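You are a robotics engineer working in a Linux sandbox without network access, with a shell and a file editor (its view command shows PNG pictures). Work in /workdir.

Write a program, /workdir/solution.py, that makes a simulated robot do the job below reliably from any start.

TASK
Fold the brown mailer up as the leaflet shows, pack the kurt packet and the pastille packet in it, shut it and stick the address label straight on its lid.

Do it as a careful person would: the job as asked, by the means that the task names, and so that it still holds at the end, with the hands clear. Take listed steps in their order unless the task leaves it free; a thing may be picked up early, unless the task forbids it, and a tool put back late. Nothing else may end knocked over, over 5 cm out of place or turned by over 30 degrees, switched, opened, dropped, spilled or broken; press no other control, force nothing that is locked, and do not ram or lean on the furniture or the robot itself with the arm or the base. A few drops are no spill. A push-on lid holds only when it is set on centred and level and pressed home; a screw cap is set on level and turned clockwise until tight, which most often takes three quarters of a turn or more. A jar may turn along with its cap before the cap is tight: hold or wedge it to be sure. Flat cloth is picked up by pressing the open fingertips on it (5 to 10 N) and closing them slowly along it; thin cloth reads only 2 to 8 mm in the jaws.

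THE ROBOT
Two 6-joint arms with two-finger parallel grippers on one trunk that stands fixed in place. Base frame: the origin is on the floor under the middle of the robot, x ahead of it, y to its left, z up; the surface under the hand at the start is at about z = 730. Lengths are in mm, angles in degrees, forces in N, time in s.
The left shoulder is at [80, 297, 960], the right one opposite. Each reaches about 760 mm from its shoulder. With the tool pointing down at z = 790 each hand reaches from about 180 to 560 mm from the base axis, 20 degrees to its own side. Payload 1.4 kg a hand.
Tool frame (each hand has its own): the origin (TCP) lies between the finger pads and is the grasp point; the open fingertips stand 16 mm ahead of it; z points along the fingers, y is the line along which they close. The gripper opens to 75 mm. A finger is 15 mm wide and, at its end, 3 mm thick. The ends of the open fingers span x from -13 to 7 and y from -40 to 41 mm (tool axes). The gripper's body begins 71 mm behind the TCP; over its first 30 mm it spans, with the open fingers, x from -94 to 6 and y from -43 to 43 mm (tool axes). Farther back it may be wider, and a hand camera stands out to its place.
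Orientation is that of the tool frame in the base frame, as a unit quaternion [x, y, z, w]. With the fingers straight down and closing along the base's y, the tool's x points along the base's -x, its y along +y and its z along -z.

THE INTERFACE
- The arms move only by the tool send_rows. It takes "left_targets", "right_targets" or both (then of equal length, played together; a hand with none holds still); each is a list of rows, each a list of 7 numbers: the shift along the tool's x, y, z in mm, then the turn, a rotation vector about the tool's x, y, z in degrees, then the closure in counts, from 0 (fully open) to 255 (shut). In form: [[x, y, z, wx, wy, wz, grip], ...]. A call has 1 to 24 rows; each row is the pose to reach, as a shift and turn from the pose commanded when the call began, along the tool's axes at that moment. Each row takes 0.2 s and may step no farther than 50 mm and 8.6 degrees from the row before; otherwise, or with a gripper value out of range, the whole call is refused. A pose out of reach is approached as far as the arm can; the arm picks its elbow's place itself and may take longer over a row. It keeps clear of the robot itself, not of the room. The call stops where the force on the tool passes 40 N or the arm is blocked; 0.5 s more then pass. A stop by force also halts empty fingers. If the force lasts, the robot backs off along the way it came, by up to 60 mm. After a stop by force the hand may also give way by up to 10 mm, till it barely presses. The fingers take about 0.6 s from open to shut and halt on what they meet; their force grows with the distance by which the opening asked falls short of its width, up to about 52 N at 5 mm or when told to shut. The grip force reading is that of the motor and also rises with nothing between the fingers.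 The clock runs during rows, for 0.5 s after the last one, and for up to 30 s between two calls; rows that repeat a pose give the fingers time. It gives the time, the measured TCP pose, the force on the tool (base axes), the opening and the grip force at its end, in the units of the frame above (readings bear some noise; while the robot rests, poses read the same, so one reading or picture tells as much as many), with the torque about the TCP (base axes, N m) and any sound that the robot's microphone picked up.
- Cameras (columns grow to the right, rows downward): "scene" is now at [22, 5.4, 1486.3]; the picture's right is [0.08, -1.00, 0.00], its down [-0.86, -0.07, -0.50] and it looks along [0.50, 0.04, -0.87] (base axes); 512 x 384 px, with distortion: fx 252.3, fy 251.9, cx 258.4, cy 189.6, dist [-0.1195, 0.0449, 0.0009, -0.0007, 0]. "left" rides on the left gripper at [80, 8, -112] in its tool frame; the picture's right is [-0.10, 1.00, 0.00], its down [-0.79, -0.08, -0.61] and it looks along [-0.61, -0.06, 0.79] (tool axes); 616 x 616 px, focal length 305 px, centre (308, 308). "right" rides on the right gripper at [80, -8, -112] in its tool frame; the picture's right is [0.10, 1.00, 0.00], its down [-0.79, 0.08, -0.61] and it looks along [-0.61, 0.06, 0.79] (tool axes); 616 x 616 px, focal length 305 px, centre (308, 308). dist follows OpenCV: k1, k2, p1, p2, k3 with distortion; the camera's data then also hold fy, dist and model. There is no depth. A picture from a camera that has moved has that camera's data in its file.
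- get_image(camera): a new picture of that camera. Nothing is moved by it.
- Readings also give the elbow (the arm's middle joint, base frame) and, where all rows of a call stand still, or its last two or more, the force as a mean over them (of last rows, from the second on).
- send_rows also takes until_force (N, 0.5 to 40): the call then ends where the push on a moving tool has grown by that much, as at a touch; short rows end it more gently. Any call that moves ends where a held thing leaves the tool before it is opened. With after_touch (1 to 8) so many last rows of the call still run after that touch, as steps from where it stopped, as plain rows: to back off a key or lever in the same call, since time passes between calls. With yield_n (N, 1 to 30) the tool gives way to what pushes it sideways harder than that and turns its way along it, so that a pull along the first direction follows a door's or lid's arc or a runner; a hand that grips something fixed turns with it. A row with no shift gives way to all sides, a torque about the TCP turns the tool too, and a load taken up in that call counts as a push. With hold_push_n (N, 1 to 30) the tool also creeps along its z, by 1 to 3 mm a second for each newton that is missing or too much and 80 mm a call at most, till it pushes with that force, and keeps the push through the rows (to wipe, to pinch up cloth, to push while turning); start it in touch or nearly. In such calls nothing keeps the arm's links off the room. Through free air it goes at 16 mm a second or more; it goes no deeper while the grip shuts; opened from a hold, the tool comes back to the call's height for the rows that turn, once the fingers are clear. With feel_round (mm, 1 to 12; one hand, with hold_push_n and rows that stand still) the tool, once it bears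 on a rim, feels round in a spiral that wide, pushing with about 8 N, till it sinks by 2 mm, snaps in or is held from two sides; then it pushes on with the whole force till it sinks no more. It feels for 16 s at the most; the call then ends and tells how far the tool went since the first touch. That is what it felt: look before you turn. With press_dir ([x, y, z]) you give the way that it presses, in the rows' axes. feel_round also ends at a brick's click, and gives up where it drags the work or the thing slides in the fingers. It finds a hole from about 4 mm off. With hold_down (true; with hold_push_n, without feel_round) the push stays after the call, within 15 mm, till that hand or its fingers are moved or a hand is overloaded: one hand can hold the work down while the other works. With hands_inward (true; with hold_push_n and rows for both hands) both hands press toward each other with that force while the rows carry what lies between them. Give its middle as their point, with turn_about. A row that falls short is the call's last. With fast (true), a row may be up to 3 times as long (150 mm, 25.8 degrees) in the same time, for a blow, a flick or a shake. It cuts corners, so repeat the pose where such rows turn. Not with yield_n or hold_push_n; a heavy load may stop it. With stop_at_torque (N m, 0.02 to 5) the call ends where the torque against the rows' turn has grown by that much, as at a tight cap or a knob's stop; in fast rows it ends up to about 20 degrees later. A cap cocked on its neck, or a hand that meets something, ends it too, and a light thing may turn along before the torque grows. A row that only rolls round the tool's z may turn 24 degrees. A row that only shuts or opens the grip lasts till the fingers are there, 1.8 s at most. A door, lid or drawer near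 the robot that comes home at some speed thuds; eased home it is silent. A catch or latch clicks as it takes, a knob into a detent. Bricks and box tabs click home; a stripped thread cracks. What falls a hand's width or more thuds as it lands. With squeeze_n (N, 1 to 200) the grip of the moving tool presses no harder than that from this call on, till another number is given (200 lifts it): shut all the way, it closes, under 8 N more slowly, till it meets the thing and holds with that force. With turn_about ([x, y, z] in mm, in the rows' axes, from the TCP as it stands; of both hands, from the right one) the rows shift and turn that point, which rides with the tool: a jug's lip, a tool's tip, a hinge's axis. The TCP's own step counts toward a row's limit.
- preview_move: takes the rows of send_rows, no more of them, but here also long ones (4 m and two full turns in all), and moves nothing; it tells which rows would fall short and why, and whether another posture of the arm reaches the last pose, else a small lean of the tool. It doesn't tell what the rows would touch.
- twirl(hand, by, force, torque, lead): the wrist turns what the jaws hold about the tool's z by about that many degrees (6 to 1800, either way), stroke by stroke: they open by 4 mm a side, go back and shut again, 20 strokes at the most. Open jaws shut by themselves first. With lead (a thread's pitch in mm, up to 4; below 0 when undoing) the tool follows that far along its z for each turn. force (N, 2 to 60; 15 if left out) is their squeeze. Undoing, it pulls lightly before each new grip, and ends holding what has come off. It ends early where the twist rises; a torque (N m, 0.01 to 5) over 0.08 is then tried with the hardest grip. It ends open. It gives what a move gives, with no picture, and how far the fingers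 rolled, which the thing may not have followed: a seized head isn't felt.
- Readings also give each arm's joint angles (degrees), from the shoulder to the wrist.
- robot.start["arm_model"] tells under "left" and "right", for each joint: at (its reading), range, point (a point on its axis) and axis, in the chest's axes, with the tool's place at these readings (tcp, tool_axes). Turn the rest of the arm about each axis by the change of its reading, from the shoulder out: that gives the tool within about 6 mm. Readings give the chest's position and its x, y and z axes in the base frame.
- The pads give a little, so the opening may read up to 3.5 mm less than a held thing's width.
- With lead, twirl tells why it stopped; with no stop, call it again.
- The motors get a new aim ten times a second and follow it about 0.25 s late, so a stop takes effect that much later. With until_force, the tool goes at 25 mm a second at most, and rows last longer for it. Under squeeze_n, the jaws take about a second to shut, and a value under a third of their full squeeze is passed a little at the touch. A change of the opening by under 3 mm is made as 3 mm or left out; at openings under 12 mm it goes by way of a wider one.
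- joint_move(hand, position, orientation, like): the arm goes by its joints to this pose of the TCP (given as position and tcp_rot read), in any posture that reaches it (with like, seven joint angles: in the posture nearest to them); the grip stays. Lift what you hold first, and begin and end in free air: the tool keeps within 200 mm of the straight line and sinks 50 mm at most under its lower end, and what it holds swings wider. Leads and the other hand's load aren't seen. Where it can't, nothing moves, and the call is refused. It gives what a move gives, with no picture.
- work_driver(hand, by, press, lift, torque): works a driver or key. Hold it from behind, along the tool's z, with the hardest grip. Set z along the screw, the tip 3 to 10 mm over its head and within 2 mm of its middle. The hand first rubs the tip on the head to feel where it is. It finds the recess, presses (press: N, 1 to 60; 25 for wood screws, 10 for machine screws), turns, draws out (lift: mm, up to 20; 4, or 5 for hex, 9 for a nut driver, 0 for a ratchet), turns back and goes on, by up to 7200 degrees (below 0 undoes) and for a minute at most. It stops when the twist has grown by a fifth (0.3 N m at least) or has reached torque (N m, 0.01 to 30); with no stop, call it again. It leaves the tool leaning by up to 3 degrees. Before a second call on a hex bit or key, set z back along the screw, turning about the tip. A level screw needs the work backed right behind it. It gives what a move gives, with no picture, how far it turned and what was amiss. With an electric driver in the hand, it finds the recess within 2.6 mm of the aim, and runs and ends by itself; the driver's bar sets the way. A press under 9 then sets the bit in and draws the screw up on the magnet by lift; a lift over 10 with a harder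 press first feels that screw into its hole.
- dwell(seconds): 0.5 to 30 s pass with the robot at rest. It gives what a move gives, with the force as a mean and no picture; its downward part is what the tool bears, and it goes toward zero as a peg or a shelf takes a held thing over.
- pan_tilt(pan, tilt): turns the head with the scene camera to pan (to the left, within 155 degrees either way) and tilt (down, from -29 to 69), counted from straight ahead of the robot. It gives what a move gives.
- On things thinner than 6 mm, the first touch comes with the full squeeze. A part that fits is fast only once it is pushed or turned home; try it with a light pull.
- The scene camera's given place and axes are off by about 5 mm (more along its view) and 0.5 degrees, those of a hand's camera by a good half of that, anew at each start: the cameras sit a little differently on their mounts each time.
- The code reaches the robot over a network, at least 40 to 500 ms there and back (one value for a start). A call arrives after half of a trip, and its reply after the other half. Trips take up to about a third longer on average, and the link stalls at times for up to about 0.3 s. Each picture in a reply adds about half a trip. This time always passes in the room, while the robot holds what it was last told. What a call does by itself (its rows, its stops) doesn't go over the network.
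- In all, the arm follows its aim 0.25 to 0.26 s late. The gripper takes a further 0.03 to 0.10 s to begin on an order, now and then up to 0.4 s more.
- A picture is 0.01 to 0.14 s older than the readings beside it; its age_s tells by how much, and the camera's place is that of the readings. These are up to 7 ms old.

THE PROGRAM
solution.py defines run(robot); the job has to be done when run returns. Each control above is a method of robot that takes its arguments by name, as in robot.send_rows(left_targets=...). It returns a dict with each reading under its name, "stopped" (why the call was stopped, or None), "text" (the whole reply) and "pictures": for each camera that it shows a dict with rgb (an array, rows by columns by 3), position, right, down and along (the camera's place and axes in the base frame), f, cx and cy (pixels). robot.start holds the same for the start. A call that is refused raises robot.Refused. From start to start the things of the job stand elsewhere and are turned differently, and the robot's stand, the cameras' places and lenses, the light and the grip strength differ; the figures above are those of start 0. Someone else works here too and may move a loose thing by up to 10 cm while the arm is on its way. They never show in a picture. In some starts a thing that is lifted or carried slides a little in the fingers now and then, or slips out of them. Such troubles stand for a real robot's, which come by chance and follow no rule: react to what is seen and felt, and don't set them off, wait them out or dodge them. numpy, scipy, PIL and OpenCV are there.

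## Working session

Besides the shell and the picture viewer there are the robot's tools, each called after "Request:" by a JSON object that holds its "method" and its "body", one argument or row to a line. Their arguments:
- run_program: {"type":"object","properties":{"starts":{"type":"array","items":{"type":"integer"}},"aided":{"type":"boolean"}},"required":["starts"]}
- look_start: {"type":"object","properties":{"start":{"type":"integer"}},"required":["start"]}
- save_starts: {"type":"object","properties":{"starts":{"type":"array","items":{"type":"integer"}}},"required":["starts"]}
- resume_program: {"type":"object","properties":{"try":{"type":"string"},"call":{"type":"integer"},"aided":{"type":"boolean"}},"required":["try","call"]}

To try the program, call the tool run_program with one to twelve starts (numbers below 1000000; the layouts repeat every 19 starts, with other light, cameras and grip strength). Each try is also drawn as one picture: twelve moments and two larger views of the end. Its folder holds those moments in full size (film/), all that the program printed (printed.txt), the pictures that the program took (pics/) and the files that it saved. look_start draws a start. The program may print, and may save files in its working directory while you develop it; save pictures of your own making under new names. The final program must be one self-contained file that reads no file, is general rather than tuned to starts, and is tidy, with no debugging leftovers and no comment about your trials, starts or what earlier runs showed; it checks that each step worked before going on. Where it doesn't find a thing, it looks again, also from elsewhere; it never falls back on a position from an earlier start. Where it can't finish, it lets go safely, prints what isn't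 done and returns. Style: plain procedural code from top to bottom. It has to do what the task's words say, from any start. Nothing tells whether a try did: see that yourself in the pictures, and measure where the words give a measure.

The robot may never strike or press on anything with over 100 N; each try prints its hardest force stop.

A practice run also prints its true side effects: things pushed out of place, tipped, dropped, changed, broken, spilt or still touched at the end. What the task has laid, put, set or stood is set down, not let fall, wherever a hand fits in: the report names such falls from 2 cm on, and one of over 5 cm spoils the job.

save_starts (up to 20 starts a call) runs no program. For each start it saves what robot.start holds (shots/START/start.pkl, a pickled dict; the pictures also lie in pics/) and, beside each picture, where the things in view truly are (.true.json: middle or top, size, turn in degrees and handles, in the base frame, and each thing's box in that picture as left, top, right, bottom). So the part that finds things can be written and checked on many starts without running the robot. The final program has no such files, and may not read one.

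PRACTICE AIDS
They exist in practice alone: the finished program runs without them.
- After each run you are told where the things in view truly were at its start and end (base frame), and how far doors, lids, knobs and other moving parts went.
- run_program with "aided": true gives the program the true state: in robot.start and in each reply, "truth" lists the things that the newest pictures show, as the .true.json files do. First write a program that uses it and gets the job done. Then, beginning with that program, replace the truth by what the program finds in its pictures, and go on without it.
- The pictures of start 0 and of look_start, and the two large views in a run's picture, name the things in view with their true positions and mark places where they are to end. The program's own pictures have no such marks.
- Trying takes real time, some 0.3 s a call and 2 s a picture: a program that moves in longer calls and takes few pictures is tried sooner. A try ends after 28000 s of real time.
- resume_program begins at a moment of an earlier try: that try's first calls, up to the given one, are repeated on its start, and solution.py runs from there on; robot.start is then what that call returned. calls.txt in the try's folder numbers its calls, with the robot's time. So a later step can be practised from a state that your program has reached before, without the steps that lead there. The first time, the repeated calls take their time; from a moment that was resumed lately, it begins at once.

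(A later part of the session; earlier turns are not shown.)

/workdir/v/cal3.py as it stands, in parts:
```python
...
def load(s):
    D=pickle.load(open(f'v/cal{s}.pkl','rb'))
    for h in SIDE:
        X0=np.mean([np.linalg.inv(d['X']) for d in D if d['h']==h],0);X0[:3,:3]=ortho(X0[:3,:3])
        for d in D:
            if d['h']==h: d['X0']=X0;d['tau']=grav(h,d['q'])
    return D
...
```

```bash
cd /workdir; ls; cat lib1.py; cat geo.py
```

```text
exp.py
geo.py
kin.py
lib0.py
lib1.py
mont.py
pics
plot.py
runs
shots
solution.py
start0
v
vis.py
import numpy as np, pickle, time
from scipy.spatial.transform import Rotation as Rot
from types import SimpleNamespace
np.set_printoptions(precision=1,suppress=True,linewidth=200)
S=SimpleNamespace()
def unit(v):
    v=np.array(v,float); return v/np.linalg.norm(v)
def pose(p,R):
    T=np.eye(4);T[:3,:3]=R;T[:3,3]=p;return T
SIDE={'left':1.0,'right':-1.0}
QLO=np.array([-148,-88,2,-88,2,-118.]);QHI=np.array([173,118,175,88,178,118.])
L_UP,L_FA,L_FB,L_W,L_T,L_X=264.,245.,60.,74.,166.4,44.2
def rx(a): c,s=np.cos(a),np.sin(a); return np.array([[1,0,0],[0,c,-s],[0,s,c]])
def ry(a): c,s=np.cos(a),np.sin(a); return np.array([[c,0,s],[0,1,0],[-s,0,c]])
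def rz(a): c,s=np.cos(a),np.sin(a); return np.array([[c,-s,0],[s,c,0],[0,0,1]])
def chain(h,q):
    s=SIDE[h];q=np.radians(q)
    R=rz(-s*q[0]);p0=np.array([60,300*s,960.]);P=[p0];A=[np.array([0,0,-s])]
    p=p0+R@[20,0,0];P.append(p);A.append(R[:,1]);R=R@ry(q[1])
    p=p+R@[0,0,L_UP];P.append(p);A.append(R[:,1]);R=R@ry(q[2])
    p=p+R@[-L_FB,0,L_FA];P.append(p);A.append(R[:,1]);R=R@ry(q[3])
    p=p+R@[0,0,L_W];P.append(p);A.append(-s*R[:,0]);R=R@rx(-s*(q[4]-np.pi/2))
    P.append(p);A.append(-s*R[:,2]);R=R@rz(-s*q[5])
    return pose(p+R@[L_X,0,L_T],R),np.array(P),np.array(A)
def fk(h,q): return chain(h,q)[0]
def ik(h,T):
    s=SIDE[h];R=T[:3,:3]
    w=T[:3,3]-R@[L_X,0,L_T]-[60,300*s,960.]
    a=np.arctan2(w[1],w[0]);M=rz(-a)@R
    side=-np.arcsin(np.clip(M[1,2],-1,1));pitch=np.arctan2(M[0,2],M[2,2])%(2*np.pi)
    N=(ry(pitch)@rx(side)).T@M;roll=np.arctan2(N[1,0],N[0,0])
    r=np.hypot(w[0],w[1])-20-L_W*np.sin(pitch);z=w[2]-L_W*np.cos(pitch)
    lf=np.hypot(L_FA,L_FB);c=(r*r+z*z-L_UP**2-lf**2)/(2*L_UP*lf)
    bend=np.arccos(np.clip(c,-1,1))
    q2=np.arctan2(r,z)-np.arctan2(lf*np.sin(bend),L_UP+lf*np.cos(bend));q3=bend+np.arctan2(L_FB,L_FA)
    return np.degrees([-s*a,q2,q3,pitch-q2-q3,np.pi/2-s*side,-s*roll])
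def joints(h,r=None):
    return np.delete(np.array((r or S.last)[h+'_joint angles'],float),2)
PLAY=np.array([0.45,1.15,1.0,1.1,1.1,1.1]);KP=np.array([80,80,80,10,10,10.])
TIP=np.array([4.,0,16])
LOG=[]
def log(*a):
    LOG.append(' '.join(str(x) for x in a)); open('log.txt','a').write(LOG[-1]+'\n')
def read(h):
    r=S.last
    return pose(r[h+'_position'],Rot.from_quat(r[h+'_tcp_rot']).as_matrix())
def tip(h):
    T=fk(h,joints(h));return T[:3,3]+T[:3,:3]@S.pt[h]
def at_tip(h,p,R): return pose(np.array(p,float)-R@S.pt[h],R)
def sync(h):
    S.cmd[h]=fk(h,joints(h));S.aim[h]=joints(h);S.lead[h]=np.zeros(6);S.force[h]=np.zeros(3)
def init(robot):
    S.robot=robot;S.last=robot.start
    S.pt={h:TIP for h in SIDE};S.cmd={};S.aim={};S.lead={};S.force={}
    for h in SIDE: sync(h)
    S.grip={'left':0,'right':0}
def rows_between(h,qa,qb,step,turn):
    A,B=fk(h,qa),fk(h,qb)
    rv=Rot.from_matrix(A[:3,:3].T@B[:3,:3]).as_rotvec()
    n=max(1,int(np.ceil(max(np.linalg.norm(B[:3,3]-A[:3,3])/step,np.degrees(np.linalg.norm(rv))/turn)-1e-6)))
    pa,pb=A[:3,3]+A[:3,:3]@S.pt[h],B[:3,3]+B[:3,:3]@S.pt[h]
    return [ik(h,at_tip(h,pa+(pb-pa)*i/n,A[:3,:3]@Rot.from_rotvec(rv*i/n).as_matrix())) for i in range(1,n+1)]
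def way(p,R,F=(0,0,0),grip=None,step=30,turn=5.5,hold=0):
    return SimpleNamespace(p=np.array(p,float),R=R,F=np.array(F,float),grip=grip,step=step,turn=turn,hold=hold)
def plan(h,ways):
    out=[];q=S.aim[h];F0=S.force[h];lead=S.lead[h].copy();g=S.grip[h]
    for w in ways:
        qb=ik(h,at_tip(h,w.p,w.R))
        if (qb<QLO).any() or (qb>QHI).any() or np.linalg.norm(fk(h,qb)[:3,3]-at_tip(h,w.p,w.R)[:3,3])>1: log('OUT OF REACH',h,w.p,qb)
        qs=rows_between(h,q,qb,w.step,w.turn);n=len(qs);qs+=[qb]*w.hold
        if w.grip is not None:g=w.grip
        for i,qk in enumerate(qs):
            F=F0+(w.F-F0)*min(1,(i+1)/n)
            lead=np.clip(lead+6*(qk-q),-PLAY,PLAY);q=qk
            T,P,A=chain(h,q)
            tau=np.cross(A,(T[:3,3]+T[:3,:3]@S.pt[h]-P)/1000)@F
            out.append((fk(h,q+lead+np.degrees(tau/KP)),g,q,lead,F))
        F0=w.F
    return out
def go(fast=False,opts={},**hands):
    seqs={h:plan(h,w if isinstance(w,list) else [w]) for h,w in hands.items()}
    n=max(len(s) for s in seqs.values())
    for s in seqs.values(): s+=[s[-1]]*(n-len(s))
    k=3 if fast else 1
    prev={h:S.cmd[h] for h in seqs};full={h:[] for h in seqs}
    for i in range(n):
        m=1
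        for h,s in seqs.items():
            D=np.linalg.inv(prev[h])@s[i][0]
            m=max(m,int(np.ceil(max(np.linalg.norm(D[:3,3])/(49*k),np.degrees(Rot.from_matrix(D[:3,:3]).magnitude())/(8.4*k)))))
        for h,s in seqs.items():
            A,B=prev[h],s[i][0];rv=Rot.from_matrix(A[:3,:3].T@B[:3,:3]).as_rotvec()
            full[h]+=[(pose(A[:3,3]+(B[:3,3]-A[:3,3])*j/m,A[:3,:3]@Rot.from_rotvec(rv*j/m).as_matrix()),)+s[i][1:] for j in range(1,m+1)]
            prev[h]=B
    n=len(full[h])
    for i in range(0,n,24):
        a={}
        for h,s in full.items():
            Ci=np.linalg.inv(S.cmd[h])
            a[h+'_targets']=[[float(v) for v in np.r_[(Ci@r[0])[:3,3],Rot.from_matrix((Ci@r[0])[:3,:3]).as_rotvec(degrees=True)]]+[int(r[1])] for r in s[i:i+24]]
        if fast:a['fast']=True
        S.last=S.robot.send_rows(**a,**opts)
        for h,s in full.items(): S.cmd[h],S.grip[h],S.aim[h],S.lead[h],S.force[h]=s[i:i+24][-1]
        if S.last['stopped']:
            log('STOP',S.last['stopped'])
            for h in seqs: sync(h)
            return False
        extra=[l for l in S.last['text'].split('\n') if not l.startswith(('time_s','left_','right_','chest','head','stops so','left joints allow','right joints allow'))]
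        if extra: log('TEXT',extra)
    return True
def tool(z,y):
    z=unit(z);y=np.array(y,float);y=unit(y-z*(y@z))
    return np.column_stack([np.cross(y,z),y,z])
DOWN=tool([0,0,-1],[0,1,0])
def truth():
    return {t['name'].replace('brown mailer ',''):t for t in S.last.get('truth',[])}
def snap(c):
    r=S.robot.get_image(camera=c);S.last=dict(S.last,truth=r.get('truth',[]));return r['pictures'][c]
def M(p): return S.M[:3,:3]@np.array(p,float)+S.M[:3,3]
def Md(d): return S.M[:3,:3]@np.array(d,float)
def true_frame():
    m=truth()['brown mailer'];S.M=pose([m['centre'][0],m['centre'][1],730],rz(np.radians(m['yaw'])))
def rep(h,tag=''):
    t=truth();m=t.get('brown mailer',{})
    log(tag,h[0],'t',S.last['time_s'],'tip',S.M[:3,:3].T@(tip(h)-S.M[:3,3]),'dq',joints(h)-S.aim[h],'F',S.M[:3,:3].T@S.last[h+'_ft_force'],m.get('centre'),m.get('yaw'),m.get('tilt'),{''.join(w[0] for w in k.split()):round(v['now']) for k,v in t.items() if abs(v.get('now',0))>1})

import os,re
def start_no():
    m=re.search(r'start(\d+)',os.getcwd())
    return int(m.group(1)) if m else None
def mirror(P): return [(-x,y) for x,y in P]
def flip(P): return [(x,-y) for x,y in P]
EAR=[(95,66.5),(152,67.5),(155.3,70.5),(155.3,109),(132,122.5),(95,125)]
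WING=[(87,129),(97,131),(105,134.5),(113,140),(122,149),(131,163),(141.3,181),(141.3,225.5),(87,245)]
INNER=[(168.2,-61),(229.3,-58.5),(229.3,-44),(231.5,-43),(231.5,-24.5),(229.3,-23.5),(229.3,23.5),(231.5,24.5),(231.5,43),(229.3,44),(229.3,58.5),(168.2,61)]
def corner(cx,cy,r,a0,a1,n=5): return [(cx+r*np.cos(a),cy+r*np.sin(a)) for a in np.radians(np.linspace(a0,a1,n))]
PANELS={'base':(None,None,None,[(-98,-64),(98,-64),(98,64),(-98,64)]),
 'front':('base',(0,-64),(0,-1),[(-95,-64),(-95,-126.3)]+corner(0,-126.3,11,180,0,7)+[(95,-126.3),(95,-64)]),
 'back':('base',(0,64),(0,1),[(-95,64),(95,64),(95,127),(-95,127)]),
 'lid':('back',(0,127),(0,1),[(-87,127),(87,127),(87,251.6),(-87,251.6)]),
 'tuck':('lid',(0,251.6),(0,1),[(-83.3,251.6),(83.3,251.6)]+corner(61.3,286,22,0,90)+corner(-61.3,286,22,90,180))}
for _n,_s in (('L',-1),('R',1)):
    _m=lambda P:[(_s*x,y) for x,y in P]
    PANELS['fear'+_n]=('front',(95*_s,0),(_s,0),_m(flip(EAR)))
    PANELS['bear'+_n]=('back',(95*_s,0),(_s,0),_m(EAR))
    PANELS['wing'+_n]=('lid',(87*_s,0),(_s,0),_m(WING))
    PANELS['outer'+_n]=('base',(98.2*_s,0),(_s,0),_m([(98.2,-65.3),(161.2,-65.3),(161.2,65.3),(98.2,65.3)]))
    PANELS['top'+_n]=('outer'+_n,(161.2*_s,0),(_s,0),_m([(161.2,-61.5),(168.2,-61.5),(168.2,61.5),(161.2,61.5)]))
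    PANELS['inner'+_n]=('top'+_n,(168.2*_s,0),(_s,0),_m(INNER))
def frames(ang):
    out={}
    for n,(par,p,d,_) in PANELS.items():
        if par is None: out[n]=np.eye(4);continue
        R=Rot.from_rotvec(np.radians(ang.get(n,0))*np.array([d[1],-d[0],0])).as_matrix();p=np.array([p[0],p[1],1.5])
        out[n]=out[par]@pose(p-R@p,R)
    return out
def apply(T,P): return np.asarray(P,float)@T[:3,:3].T+T[:3,3]
CAM={h:pose([80,8*s,-112],np.linalg.qr(np.array([[-0.104*s,0.9946,0],[-0.788,-0.082*s,-0.61],[-0.607,-0.063*s,0.792]]).T)[0]) for h,s in SIDE.items()}
def spheres(h,q,w=75):
    T,P,A=chain(h,q);L=[]
    for s in(1,-1): L+=[(4,s*(w/2+1),13,3),(-6,s*(w/2+2),-8,12),(-18,s*(w/2+3),-35,18),(-15,s*25,-80,21),(-73,s*25,-80,21)]
    L+=[(-44,0,-115,33),(-44,0,-160,33),(20,0,-118,14),(50,0,-118,14),(80,0,-116,24)]
    L=np.array(L,float);out=np.column_stack([apply(T,L[:,:3]),L[:,3]])
    arm=[np.r_[P[3]+(P[4]-P[3])*t,35] for t in(0,1)]+[np.r_[P[2]+(P[3]-P[2])*t,40] for t in np.linspace(0,.85,5)]
    return np.vstack([out,arm])
def box_gap(sp,lo,hi):
    return (np.linalg.norm(np.maximum(np.maximum(lo-sp[:,:3],sp[:,:3]-hi),0),axis=1)-sp[:,3]).min()
def platform_gap(sp): return box_gap(sp,np.array([-300,-400,805.]),np.array([168,400,897.]))
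def arms_gap(a,b): return (np.linalg.norm(a[:,None,:3]-b[None,:,:3],axis=2)-a[:,None,3]-b[None,:,3]).min()
def feasible(h,T,margin=3):
    q=ik(h,T);return (q>QLO+margin).all() and (q<QHI-margin).all() and q[2]>22 and np.linalg.norm(fk(h,q)[:3,3]-T[:3,3])<1
```

```bash
cd /workdir; cat exp.py; cat v/cal1.py; cat v/cal3.py; cat v/tips2.py; cat vis.py; ls runs | tail -5; ls runs/014_start16 runs/014_start16/pics
```

```text
def run(robot):
    init(robot);true_frame();rng=np.random.default_rng(start_no());out=[]
    park={h:way([300,330*s,960],DOWN) for h,s in SIDE.items()}
    go(**park)
    P=np.vstack([[M((x,y,0)) for x,y in v[3]] for v in PANELS.values()])
    c=snap('scene');out.append(('scene',None,c,S.last['truth']))
    for h,s in SIDE.items():
        cam=pose(robot.start['pictures'][h]['position'],np.column_stack([robot.start['pictures'][h][k] for k in('right','down','along')]))
        X=np.linalg.inv(pose(robot.start[h+'_position'],Rot.from_quat(robot.start[h+'_tcp_rot']).as_matrix()))@cam
        L=[]
        while len(L)<20:
            p=np.array([rng.uniform(300,560),s*rng.uniform(-120,260),730+rng.uniform(50,170)])
            R=rx(np.radians(-s*rng.uniform(-15,55)))@ry(np.radians(-rng.uniform(-5,45)))@rz(np.radians(rng.uniform(-110,110)))@DOWN
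            T=at_tip(h,p,R)
            if not feasible(h,T,6): continue
            sp=spheres(h,ik(h,T))
            if platform_gap(sp)<40 or (sp[:,2]-sp[:,3]).min()<775 or box_gap(sp,np.array([220,-520,700.]),np.array([440,-300,810.]))<20 or sp[:,0].max()>640: continue
            D=apply(np.linalg.inv(T@X),P);u=D[:,0]/D[:,2];v=D[:,1]/D[:,2]
            seen=(D[:,2]>0)&(abs(u)<1)&(abs(v)<1)&~((abs(u)<.7)&(v>-.1))
            if seen.mean()>.35: L.append((p,R,ik(h,T)))
        q=S.aim[h]
        while L:
            k=int(np.argmin([np.abs(l[2]-q).max() for l in L]));p,R,q=L.pop(k)
            go(**{h:[way(p+[0,0,20],R,step=45,turn=8),way(p,R,hold=2)]})
            r={k:v for k,v in S.last.items() if k.startswith(h)}
            out.append((h,r,snap(h),None))
        go(**{h:park[h]})
    pickle.dump(out,open('calib.pkl','wb'))
import sys,os;os.chdir('/workdir');exec(open('lib1.py').read());exec(open('geo.py').read())
import cv2
from scipy.optimize import least_squares
from scipy.ndimage import map_coordinates
def campose(c): return pose(c['position'],np.column_stack([c[k] for k in('right','down','along')]))
def ortho(R):
    U,_,V=np.linalg.svd(R);return U@V
def outline(step=4):
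    polys=[np.array(v[3],np.float32) for v in PANELS.values()];P=[];N=[]
    for poly in polys:
        sg=np.sign(cv2.contourArea(poly,True))
        for a,b in zip(poly,np.roll(poly,-1,0)):
            L=np.linalg.norm(b-a)
            if L<5: continue
            n=sg*np.array([b[1]-a[1],a[0]-b[0]])/L
            for t in np.linspace(2,L-2,max(1,int(L/step))):
                p=a+(b-a)*t/L
                if all(cv2.pointPolygonTest(q,tuple(map(float,p+n*k)),False)<0 for q in polys for k in(3,7)): P.append(p);N.append(n)
    return np.array(P),np.array(N)
OP,ON=outline()
def prj(c,D): return np.stack([c['cx']-.5+c['f']*D[...,0]/D[...,2],c['cy']-.5+c['f']*D[...,1]/D[...,2]],-1)
def samp(im,uv): return map_coordinates(im,[uv[...,1],uv[...,0]],order=1,mode='constant',cval=np.nan)
def delta(x,piv):
    R=Rot.from_rotvec(x[:3],degrees=True).as_matrix();return pose(piv-R@piv+x[3:6],R)
def fit(c,T,piv):
    im=cv2.GaussianBlur(c['rgb'].astype(np.float32),(0,0),.8)+4
    b=np.log(im[...,0]/im[...,2]);lum=np.log(im.mean(2))
    th,_=cv2.threshold(np.clip(b*150,0,255).astype(np.uint8),0,255,cv2.THRESH_OTSU);th/=150
    card=b>th;dark=(~card)&(lum<np.median(lum[card])-.15)
    cls=np.where(card,1.,np.where(dark,0,-1.)).astype(np.float32);cb=cv2.GaussianBlur(cls,(0,0),3)
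    best=None
    Pi=apply(T,np.c_[OP-ON*5,np.full(len(OP),3)][::2])-piv;Po=apply(T,np.c_[OP+ON*5,np.zeros(len(OP))][::2])-piv
    g=np.arange(-8,8.1,1.);G=np.array(np.meshgrid(g,g,g)).reshape(3,-1).T;Rs=Rot.from_rotvec(G,degrees=True).as_matrix()
    def val(P):
        D=np.einsum('kij,nj->kni',Rs,P)+piv;uv=np.rint(prj(c,D)).astype(int);ok=(D[...,2]>20)&(uv>=0).all(-1)&(uv<616).all(-1)
        uv=uv.clip(0,615);return cb[uv[...,1],uv[...,0]]*ok
    sc=np.minimum(val(Pi),-val(Po)).clip(0).sum(1);k=sc.argmax();T=delta(np.r_[G[k],0,0,0],piv)@T
    for w in(14,8,4,3):
        eye=np.linalg.inv(T)[:3,3];z=np.where(((eye[:2]-OP)*ON).sum(1)>0,0,3.)
        P=np.c_[OP,z];D=apply(T,P);uv=prj(c,D);tg=prj(c,apply(T,P+np.c_[-ON[:,1],ON[:,0],0*z]))-uv
        n=np.c_[tg[:,1],-tg[:,0]];n/=np.linalg.norm(n,axis=1)[:,None];n*=np.sign(((prj(c,apply(T,P+np.c_[ON,0*z]))-uv)*n).sum(1))[:,None]
        ts=np.arange(-w-3,w+3.1,.5);q=uv[:,None]+ts[None,:,None]*n[:,None]
        v=samp(b,q);cl=samp(cls,q);gr=np.nan_to_num(v[:,4:-8]-v[:,8:-4])*(cl[:,:-12]>.5)*(cl[:,12:]<-.5)
        k=gr.argmax(1);i=np.arange(len(k));ok=(gr[i,k]>.1)&(D[:,2]>20)&(k>0)&(k<gr.shape[1]-1)
        k=k.clip(1,gr.shape[1]-2);a_,b_,c_=gr[i,k-1],gr[i,k],gr[i,k+1];off=ts[k+6]+.25*(a_-c_)/np.minimum(a_-2*b_+c_,-1e-6)
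        tgt=(uv+n*off[:,None])[ok];n=n[ok];D=D[ok]
        f=lambda x:((prj(c,apply(delta(x,piv),D))-tgt)*n).sum(1)
        r=least_squares(lambda x:np.r_[f(x),x[3:]*.05],np.zeros(6),loss='cauchy',f_scale=w/6)
        T=delta(r.x,piv)@T
    return T,dict(P=P[ok],tgt=tgt,n=n,res=np.median(abs(r.fun[:-3])),cov=np.linalg.inv(r.jac.T@r.jac))
if __name__=='__main__':
  for s in sys.argv[1:]:
    data=pickle.load(open(f'runs/014_start{s}/calib.pkl','rb'));m=[t for t in data[0][3] if t['name']=='brown mailer'][0]
    Mt=pose([m['centre'][0],m['centre'][1],730],rz(np.radians(m['yaw'])));out=[];ims=[]
    for h,r,c,_ in data[1:]:
        C=campose(c);C[:3,:3]=ortho(C[:3,:3]);Tr=pose(r[h+'_position'],Rot.from_quat(r[h+'_tcp_rot']).as_matrix());X=np.linalg.inv(C)@Tr
        T,info=fit(c,np.linalg.inv(C)@Mt,X[:3,3])
        Tt=Mt@np.linalg.inv(T)@X;q=joints(h,r)
        e=np.r_[Tt[:3,3]-Tr[:3,3],Rot.from_matrix(Tt[:3,:3]@Tr[:3,:3].T).as_rotvec(degrees=True)]
        print(h[0],q.round(0),'base',e,'toolrot',Tr[:3,:3].T@e[3:],len(info['P']),round(info['res'],2))
        out.append(dict(h=h,q=q,Tr=Tr,Tt=Tt,X=X,Mt=Mt,c={k:c[k] for k in('f','cx','cy')},**info))
        im=c['rgb'].copy()
        for p in info['tgt']: cv2.circle(im,tuple(np.rint(p).astype(int)),2,(0,255,0),-1)
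        ims.append(cv2.resize(im[::-1,::-1],(200,200),interpolation=cv2.INTER_AREA))
    pickle.dump(out,open(f'v/cal{s}.pkl','wb'))
    cv2.imwrite(f'v/cal{s}.png',np.vstack([np.hstack(ims[i:i+8]) for i in range(0,40,8)])[...,::-1])
import sys,os;os.chdir("/workdir");exec(open("v/cal2.py").read().rsplit("if __name__",1)[0])
NP=48
def model(d,x,kind):
    h,q=d['h'],d['q'];tau=d['tau']
    dq=x[:6].copy()
    if 'g' in kind: dq+=x[12:18]*tau/np.array([1,6,4,1,1,1])
    if 'b' in kind: dq+=x[18:24]*np.tanh(tau/.03)
    if 's' in kind: dq+=x[24:30]*(q-[20,25,100,30,90,0])/60
    T=fk(h,q+dq)
    if 'B' in kind: T=delta(x[30:36],np.array([60,300*SIDE[h],900.]))@T
    if 'L' in kind:
        _,P,A=chain(h,q);T[:3,3]+=x[36]*unit(P[2]-P[1])+x[37]*unit(P[3]-P[2])+x[38]*unit(P[4]-P[3])
    return T@d['X0']@delta(x[6:12],np.zeros(3))
def solve(D,kind,use=None,free=.3):
    def res(x,D):
        Mt=D[0]['Mt']@pose([x[0],x[1],0],rz(np.radians(x[2])));out=[]
        for d in D:
            o=3+NP*(d['h']=='right');T=np.linalg.inv(model(d,x[o:o+NP],kind))@Mt
            out.append(((prj(d['c'],apply(T,d['P'][::8]))-d['tgt'][::8])*d['n'][::8]).sum(1))
        return out
    pr=np.r_[free,free,free,np.tile(np.r_[[3]*6,[.5]*3,[3]*3,[1]*18,[2]*3,[5]*3,[3]*12],2)]
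    act=np.r_[[1]*3,np.tile(np.r_[[1]*12,['g' in kind]*6,['b' in kind]*6,['s' in kind]*6,['B' in kind]*6,['L' in kind]*3,[0]*9],2)]>0
    def full(y): x=np.zeros(len(pr));x[act]=y;return x
    r=least_squares(lambda y:np.r_[np.concatenate(res(full(y),use or D)),y/pr[act]],np.zeros(act.sum()),loss='soft_l1',f_scale=1.)
    x=full(r.x);Mt=D[0]['Mt']@pose([x[0],x[1],0],rz(np.radians(x[2])));E=[]
    for d in D:
        o=3+NP*(d['h']=='right');Cm=model(d,x[o:o+NP],kind)@d['X'];Tt=Mt@np.linalg.inv(d['Mt'])@d['Tt']
        E.append(np.r_[Cm[:3,3]-Tt[:3,3],Rot.from_matrix(Cm[:3,:3]@Tt[:3,:3].T).as_rotvec(degrees=True)])
    return x,np.sqrt((np.array(E)**2).mean(0)),np.median(abs(r.fun[:-act.sum()]))
def load(s):
    D=pickle.load(open(f'v/cal{s}.pkl','rb'))
    for h in SIDE:
        X0=np.mean([np.linalg.inv(d['X']) for d in D if d['h']==h],0);X0[:3,:3]=ortho(X0[:3,:3])
        for d in D:
            if d['h']==h: d['X0']=X0;d['tau']=grav(h,d['q'])
    return D
if __name__=='__main__':
  for s in sys.argv[1:]:
    D=load(s)
    for kind in['B','Bg','BgL','BgbL']:
        x,E,m=solve(D,kind);print(s,repr(kind),'rms',E,'px',round(m,2),'blank',x[:3])
        for o in(3,3+NP): print('   off',x[o:o+6],'cam',x[o+6:o+12],*[v for k,a,b in[('g',12,18),('b',18,24),('s',24,30),('B',30,36),('L',36,39)] if k in kind for v in(k,x[o+a:o+b])])
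import sys,os;os.chdir('/workdir');exec(open('v/cal1.py').read().rsplit("if __name__",1)[0])
import glob
def apex(ims,c,X,sg):
    u,v=np.rint(prj(c,apply(X,(4,38.7*sg,16)))).astype(int)
    g=np.max([im[v-24:v+24,u-24:u+24].astype(np.float32).mean(2) for im in ims],0)
    g=cv2.resize(cv2.GaussianBlur(g,(0,0),.6),None,fx=4,fy=4,interpolation=cv2.INTER_CUBIC)
    lo,hi=np.percentile(g[-40:],10),np.percentile(g[:60],30)
    n,lab,st,_=cv2.connectedComponentsWithStats((g<(lo+hi)/2).astype(np.uint8))
    k=1+st[1:,4].argmax();y,x=np.nonzero(lab==k);top=y<=y.min()+4
    return np.array([u-24+(x[top].mean()+.5)/4-.5,v-24+y.min()/4-.5]),hi/lo
A=[]
for f in sorted(glob.glob('shots/*/start.pkl')):
    r=pickle.load(open(f,'rb'))
    for h in SIDE:
        c=r['pictures'][h];X=np.linalg.inv(campose(c))@pose(r[h+'_position'],Rot.from_quat(r[h+'_tcp_rot']).as_matrix());Xi=np.linalg.inv(X);o=[]
        for sg in(1,-1):
            uv,k=apex([c['rgb']],c,X,sg);d=Xi[:3,:3]@[(uv[0]+.5-c['cx'])/c['f'],(uv[1]+.5-c['cy'])/c['f'],1]
            o+=list(Xi[:2,3]+d[:2]*(16-Xi[2,3])/d[2])+[k]
        A.append(o+list(Xi[:3,3]*[1,SIDE[h],1])+[c['f']])
A=np.array(A);np.set_printoptions(precision=2)
print(A[:12]);g=(A[:,2]>2)&(A[:,5]>2);print(g.sum(),np.median(A[g],0),A[g].mean(0),A[g].std(0),np.median(A[g,1]-A[g,4]),np.std(A[g,1]-A[g,4]),np.std(A[g,0]-A[g,3]))
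import json,numpy as np,cv2
from PIL import Image
def load(p):
    c=json.load(open(p.replace('.png','.json')))
    for k in ['position','right','down','along']: c[k]=np.array(c[k],float)
    c['rgb']=np.array(Image.open(p).convert('RGB'))
    return c
def proj(c,P):
    d=np.asarray(P,float)-c['position']
    z=d@c['along']; x=d@c['right']/z; y=d@c['down']/z
    if 'dist' in c:
        k1,k2,p1,p2,k3=c['dist']; r2=x*x+y*y; f=1+k1*r2+k2*r2*r2+k3*r2**3
        x,y=x*f+2*p1*x*y+p2*(r2+2*x*x), y*f+p1*(r2+2*y*y)+2*p2*x*y
    return np.stack([c['cx']+c['f']*x,c['cy']+c.get('fy',c['f'])*y],-1)
def ortho(c,cen,yaw,z,xr,yr,s):
    a=np.radians(yaw)
    X,Y=np.meshgrid(np.arange(xr[0],xr[1],1/s),np.arange(yr[1],yr[0],-1/s))
    P=np.stack([cen[0]+X*np.cos(a)-Y*np.sin(a),cen[1]+X*np.sin(a)+Y*np.cos(a),0*X+z],-1)
    uv=proj(c,P).astype(np.float32)-0.5
    return cv2.remap(c['rgb'],uv[...,0],uv[...,1],cv2.INTER_CUBIC)
013_start31
013_start50
014_start16
014_start35
014_start54
runs/014_start16:
calib.pkl
calls.txt
film
film.png
pics
printed.txt
solution.py

runs/014_start16/pics:
000_left.json
000_left.png
000_right.json
000_right.png
000_scene.json
000_scene.png
002_scene.json
002_scene.png
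004_left.json
004_left.png
006_left.json
006_left.png
009_left.json
009_left.png
011_left.json
011_left.png
014_left.json
014_left.png
016_left.json
016_left.png
019_left.json
019_left.png
022_left.json
022_left.png
024_left.json
024_left.png
027_left.json
027_left.png
029_left.json
029_left.png
031_left.json
031_left.png
034_left.json
034_left.png
036_left.json
036_left.png
039_left.json
039_left.png
041_left.json
041_left.png
043_left.json
043_left.png
046_left.json
046_left.png
048_left.json
048_left.png
051_left.json
051_left.png
055_right.json
055_right.png
057_right.json
057_right.png
060_right.json
060_right.png
062_right.json
062_right.png
065_right.json
065_right.png
067_right.json
067_right.png
069_right.json
069_right.png
072_right.json
072_right.png
074_right.json
074_right.png
076_right.json
076_right.png
079_right.json
079_right.png
082_right.json
082_right.png
084_right.json
084_right.png
086_right.json
086_right.png
089_right.json
089_right.png
091_right.json
091_right.png
094_right.json
094_right.png
096_right.json
096_right.png
098_right.json
098_right.png
101_right.json
101_right.png
```

View /workdir/start0/pics/000_scene.png

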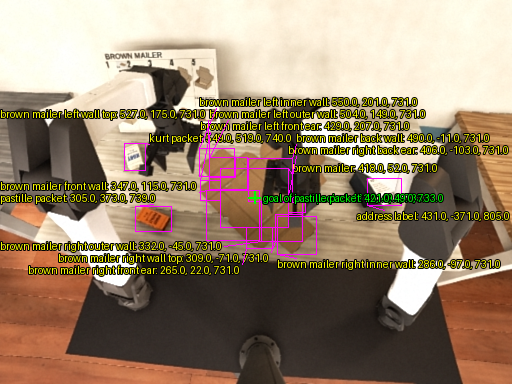

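View /workdir/runs/014_start16/film.png

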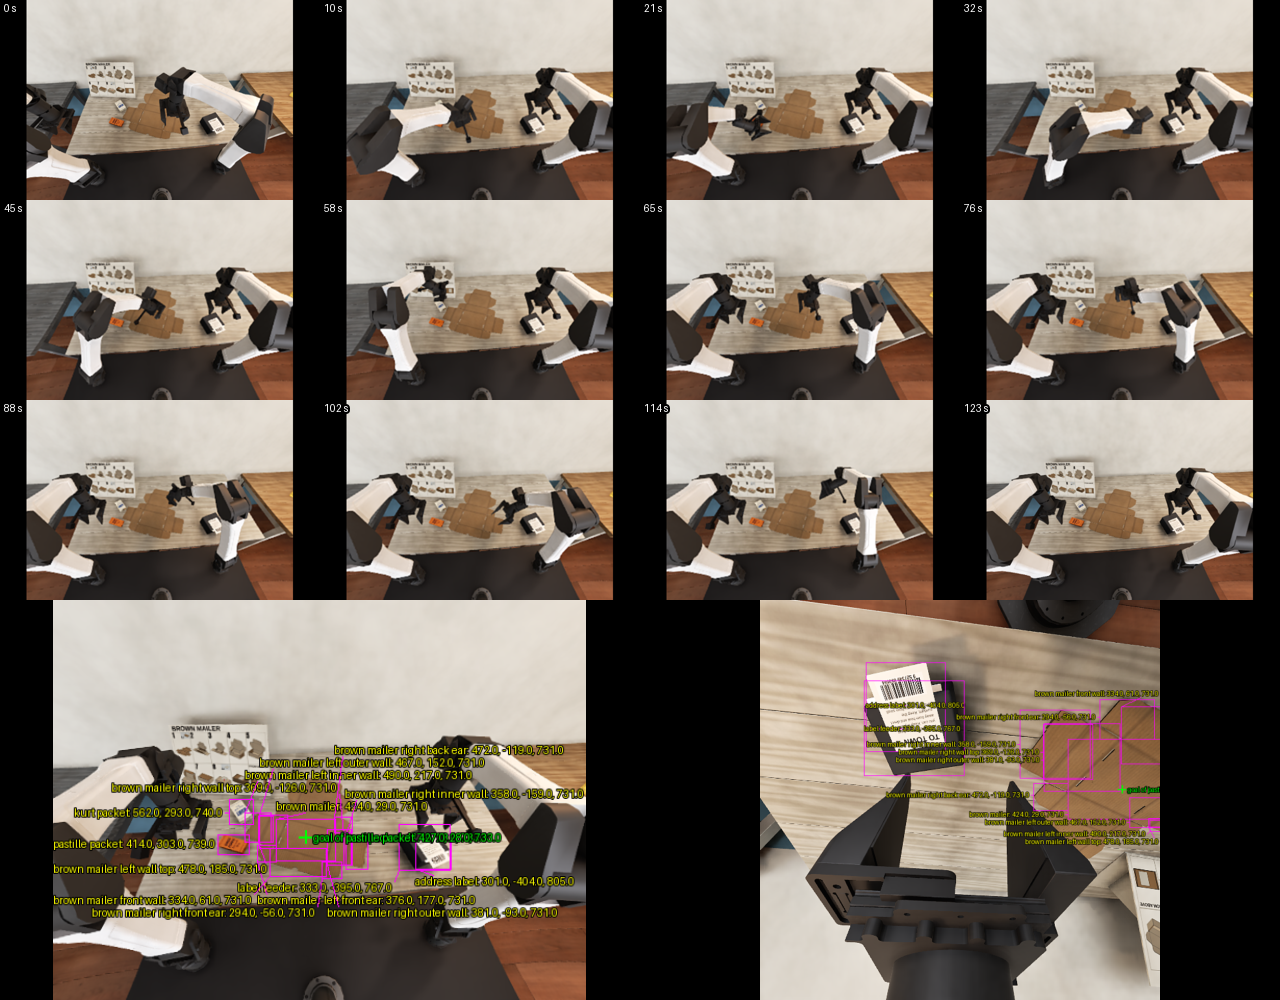

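```bash
cd /workdir; ls v; cat shots/16/pics/*scene*.true.json | python3 -c "
import json,sys
d=json.load(sys.stdin)
for t in (d if isinstance(d,list) else d.get('things',d)): print(t)
" | cut -c1-420; cat runs/014_start16/printed.txt | head -30
```

```text
a.png
b.png
c.png
cal1.py
cal16.pkl
cal16.png
cal2.py
cal3.py
cal35.pkl
cal35.png
cal54.pkl
cal54.png
col.py
lay.png
lay.py
m.png
p.png
scenes0.png
scenes1.png
scenes2.png
tips.png
tips.py
tips2.py
{'name': 'brown mailer', 'centre': [424.0, 29.0, 731.0], 'size': [196.0, 128.0, 3.0], 'yaw': -109.0, 'tilt': 0, 'foot_top_z': [730.0, 733.0], 'box': [214, 210, 270, 250]}
{'name': 'kurt packet', 'centre': [562.0, 293.0, 740.0], 'size': [55.0, 100.0, 21.0], 'yaw': 125.0, 'tilt': 0, 'foot_top_z': [730.0, 751.0], 'box': [169, 191, 192, 215]}
{'name': 'brown mailer inside', 'top': [427.0, 28.0, 733.0], 'size': [152.0, 101.0], 'yaw': -109.0}
{'name': 'pastille packet', 'centre': [414.0, 303.0, 739.0], 'size': [48.0, 105.0, 18.0], 'yaw': -20.0, 'tilt': 0, 'foot_top_z': [730.0, 748.0], 'box': [158, 225, 188, 244]}
{'name': 'address label', 'centre': [301.0, -404.0, 805.0], 'size': [76.0, 100.0, 0.0], 'yaw': -74.0, 'tilt': 0, 'foot_top_z': [804.0, 806.0], 'box': [348, 225, 382, 258]}
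{'name': 'brown mailer right front ear', 'centre': [294.0, -56.0, 731.0], 'handles': [[290.0, -79.0, 731.0]], 'moves': 'turns', 'axis': [-0.94, 0.33, 0.0], 'pivot': [301.0, -28.0, 731.0], 'now': -0.0, 'shut_open': [90.0, 0.0], 'box': [258, 251, 277, 267]}
{'name': 'brown mailer right wall top', 'centre': [369.0, -126.0, 731.0], 'moves': 'turns', 'axis': [-0.94, 0.33, 0.0], 'pivot': [370.0, -123.0, 731.0], 'now': 0.0, 'shut_open': [90.0, 0.0], 'box': [279, 225, 287, 254]}
{'name': 'brown mailer right outer wall', 'centre': [381.0, -93.0, 731.0], 'moves': 'turns', 'axis': [-0.94, 0.33, 0.0], 'pivot': [391.0, -64.0, 731.0], 'now': 0.0, 'shut_open': [90.0, 0.0], 'box': [263, 223, 286, 254]}
{'name': 'brown mailer right inner wall', 'centre': [358.0, -159.0, 731.0], 'handles': [[350.0, -181.0, 731.0]], 'moves': 'turns', 'axis': [-0.94, 0.33, 0.0], 'pivot': [368.0, -129.0, 731.0], 'now': 0.0, 'shut_open': [90.0, 0.0], 'box': [281, 226, 299, 258]}
{'name': 'brown mailer front wall', 'centre': [334.0, 61.0, 731.0], 'moves': 'turns', 'axis': [0.33, 0.94, 0.0], 'pivot': [363.0, 50.0, 731.0], 'now': 0.0, 'shut_open': [90.0, 0.0], 'box': [208, 238, 262, 266]}
{'name': 'brown mailer right back ear', 'centre': [472.0, -119.0, 731.0], 'handles': [[460.0, -139.0, 731.0]], 'moves': 'turns', 'axis': [-0.94, 0.33, 0.0], 'pivot': [483.0, -92.0, 731.0], 'now': 0.0, 'shut_open': [90.0, 0.0]}
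{'name': 'brown mailer back wall', 'centre': [514.0, -3.0, 731.0], 'moves': 'turns', 'axis': [-0.33, -0.94, 0.0], 'pivot': [484.0, 8.0, 731.0], 'now': -0.0, 'shut_open': [90.0, 0.0], 'box': [226, 198, 270, 220]}
{'name': 'brown mailer left front ear', 'centre': [376.0, 177.0, 731.0], 'handles': [[387.0, 198.0, 731.0]], 'moves': 'turns', 'axis': [0.94, -0.33, 0.0], 'pivot': [364.0, 151.0, 731.0], 'now': -0.0, 'shut_open': [90.0, 0.0], 'box': [196, 235, 214, 251]}
{'name': 'label feeder', 'centre': [333.0, -395.0, 767.0], 'size': [120.0, 118.0, 75.0], 'yaw': -74.0, 'tilt': 0, 'foot_top_z': [730.0, 805.0], 'box': [332, 215, 381, 259]}
{'name': 'brown mailer left outer wall', 'centre': [467.0, 152.0, 731.0], 'moves': 'turns', 'axis': [0.94, -0.33, 0.0], 'pivot': [456.0, 122.0, 731.0], 'now': 0.0, 'shut_open': [90.0, 0.0], 'box': [198, 206, 225, 238]}
{'name': 'brown mailer right lid wing', 'centre': [567.0, -138.0, 731.0], 'handles': [[572.0, -164.0, 731.0]], 'moves': 'turns', 'axis': [-0.94, 0.33, 0.0], 'pivot': [572.0, -115.0, 731.0], 'now': 0.0, 'shut_open': [90.0, 0.0]}
```

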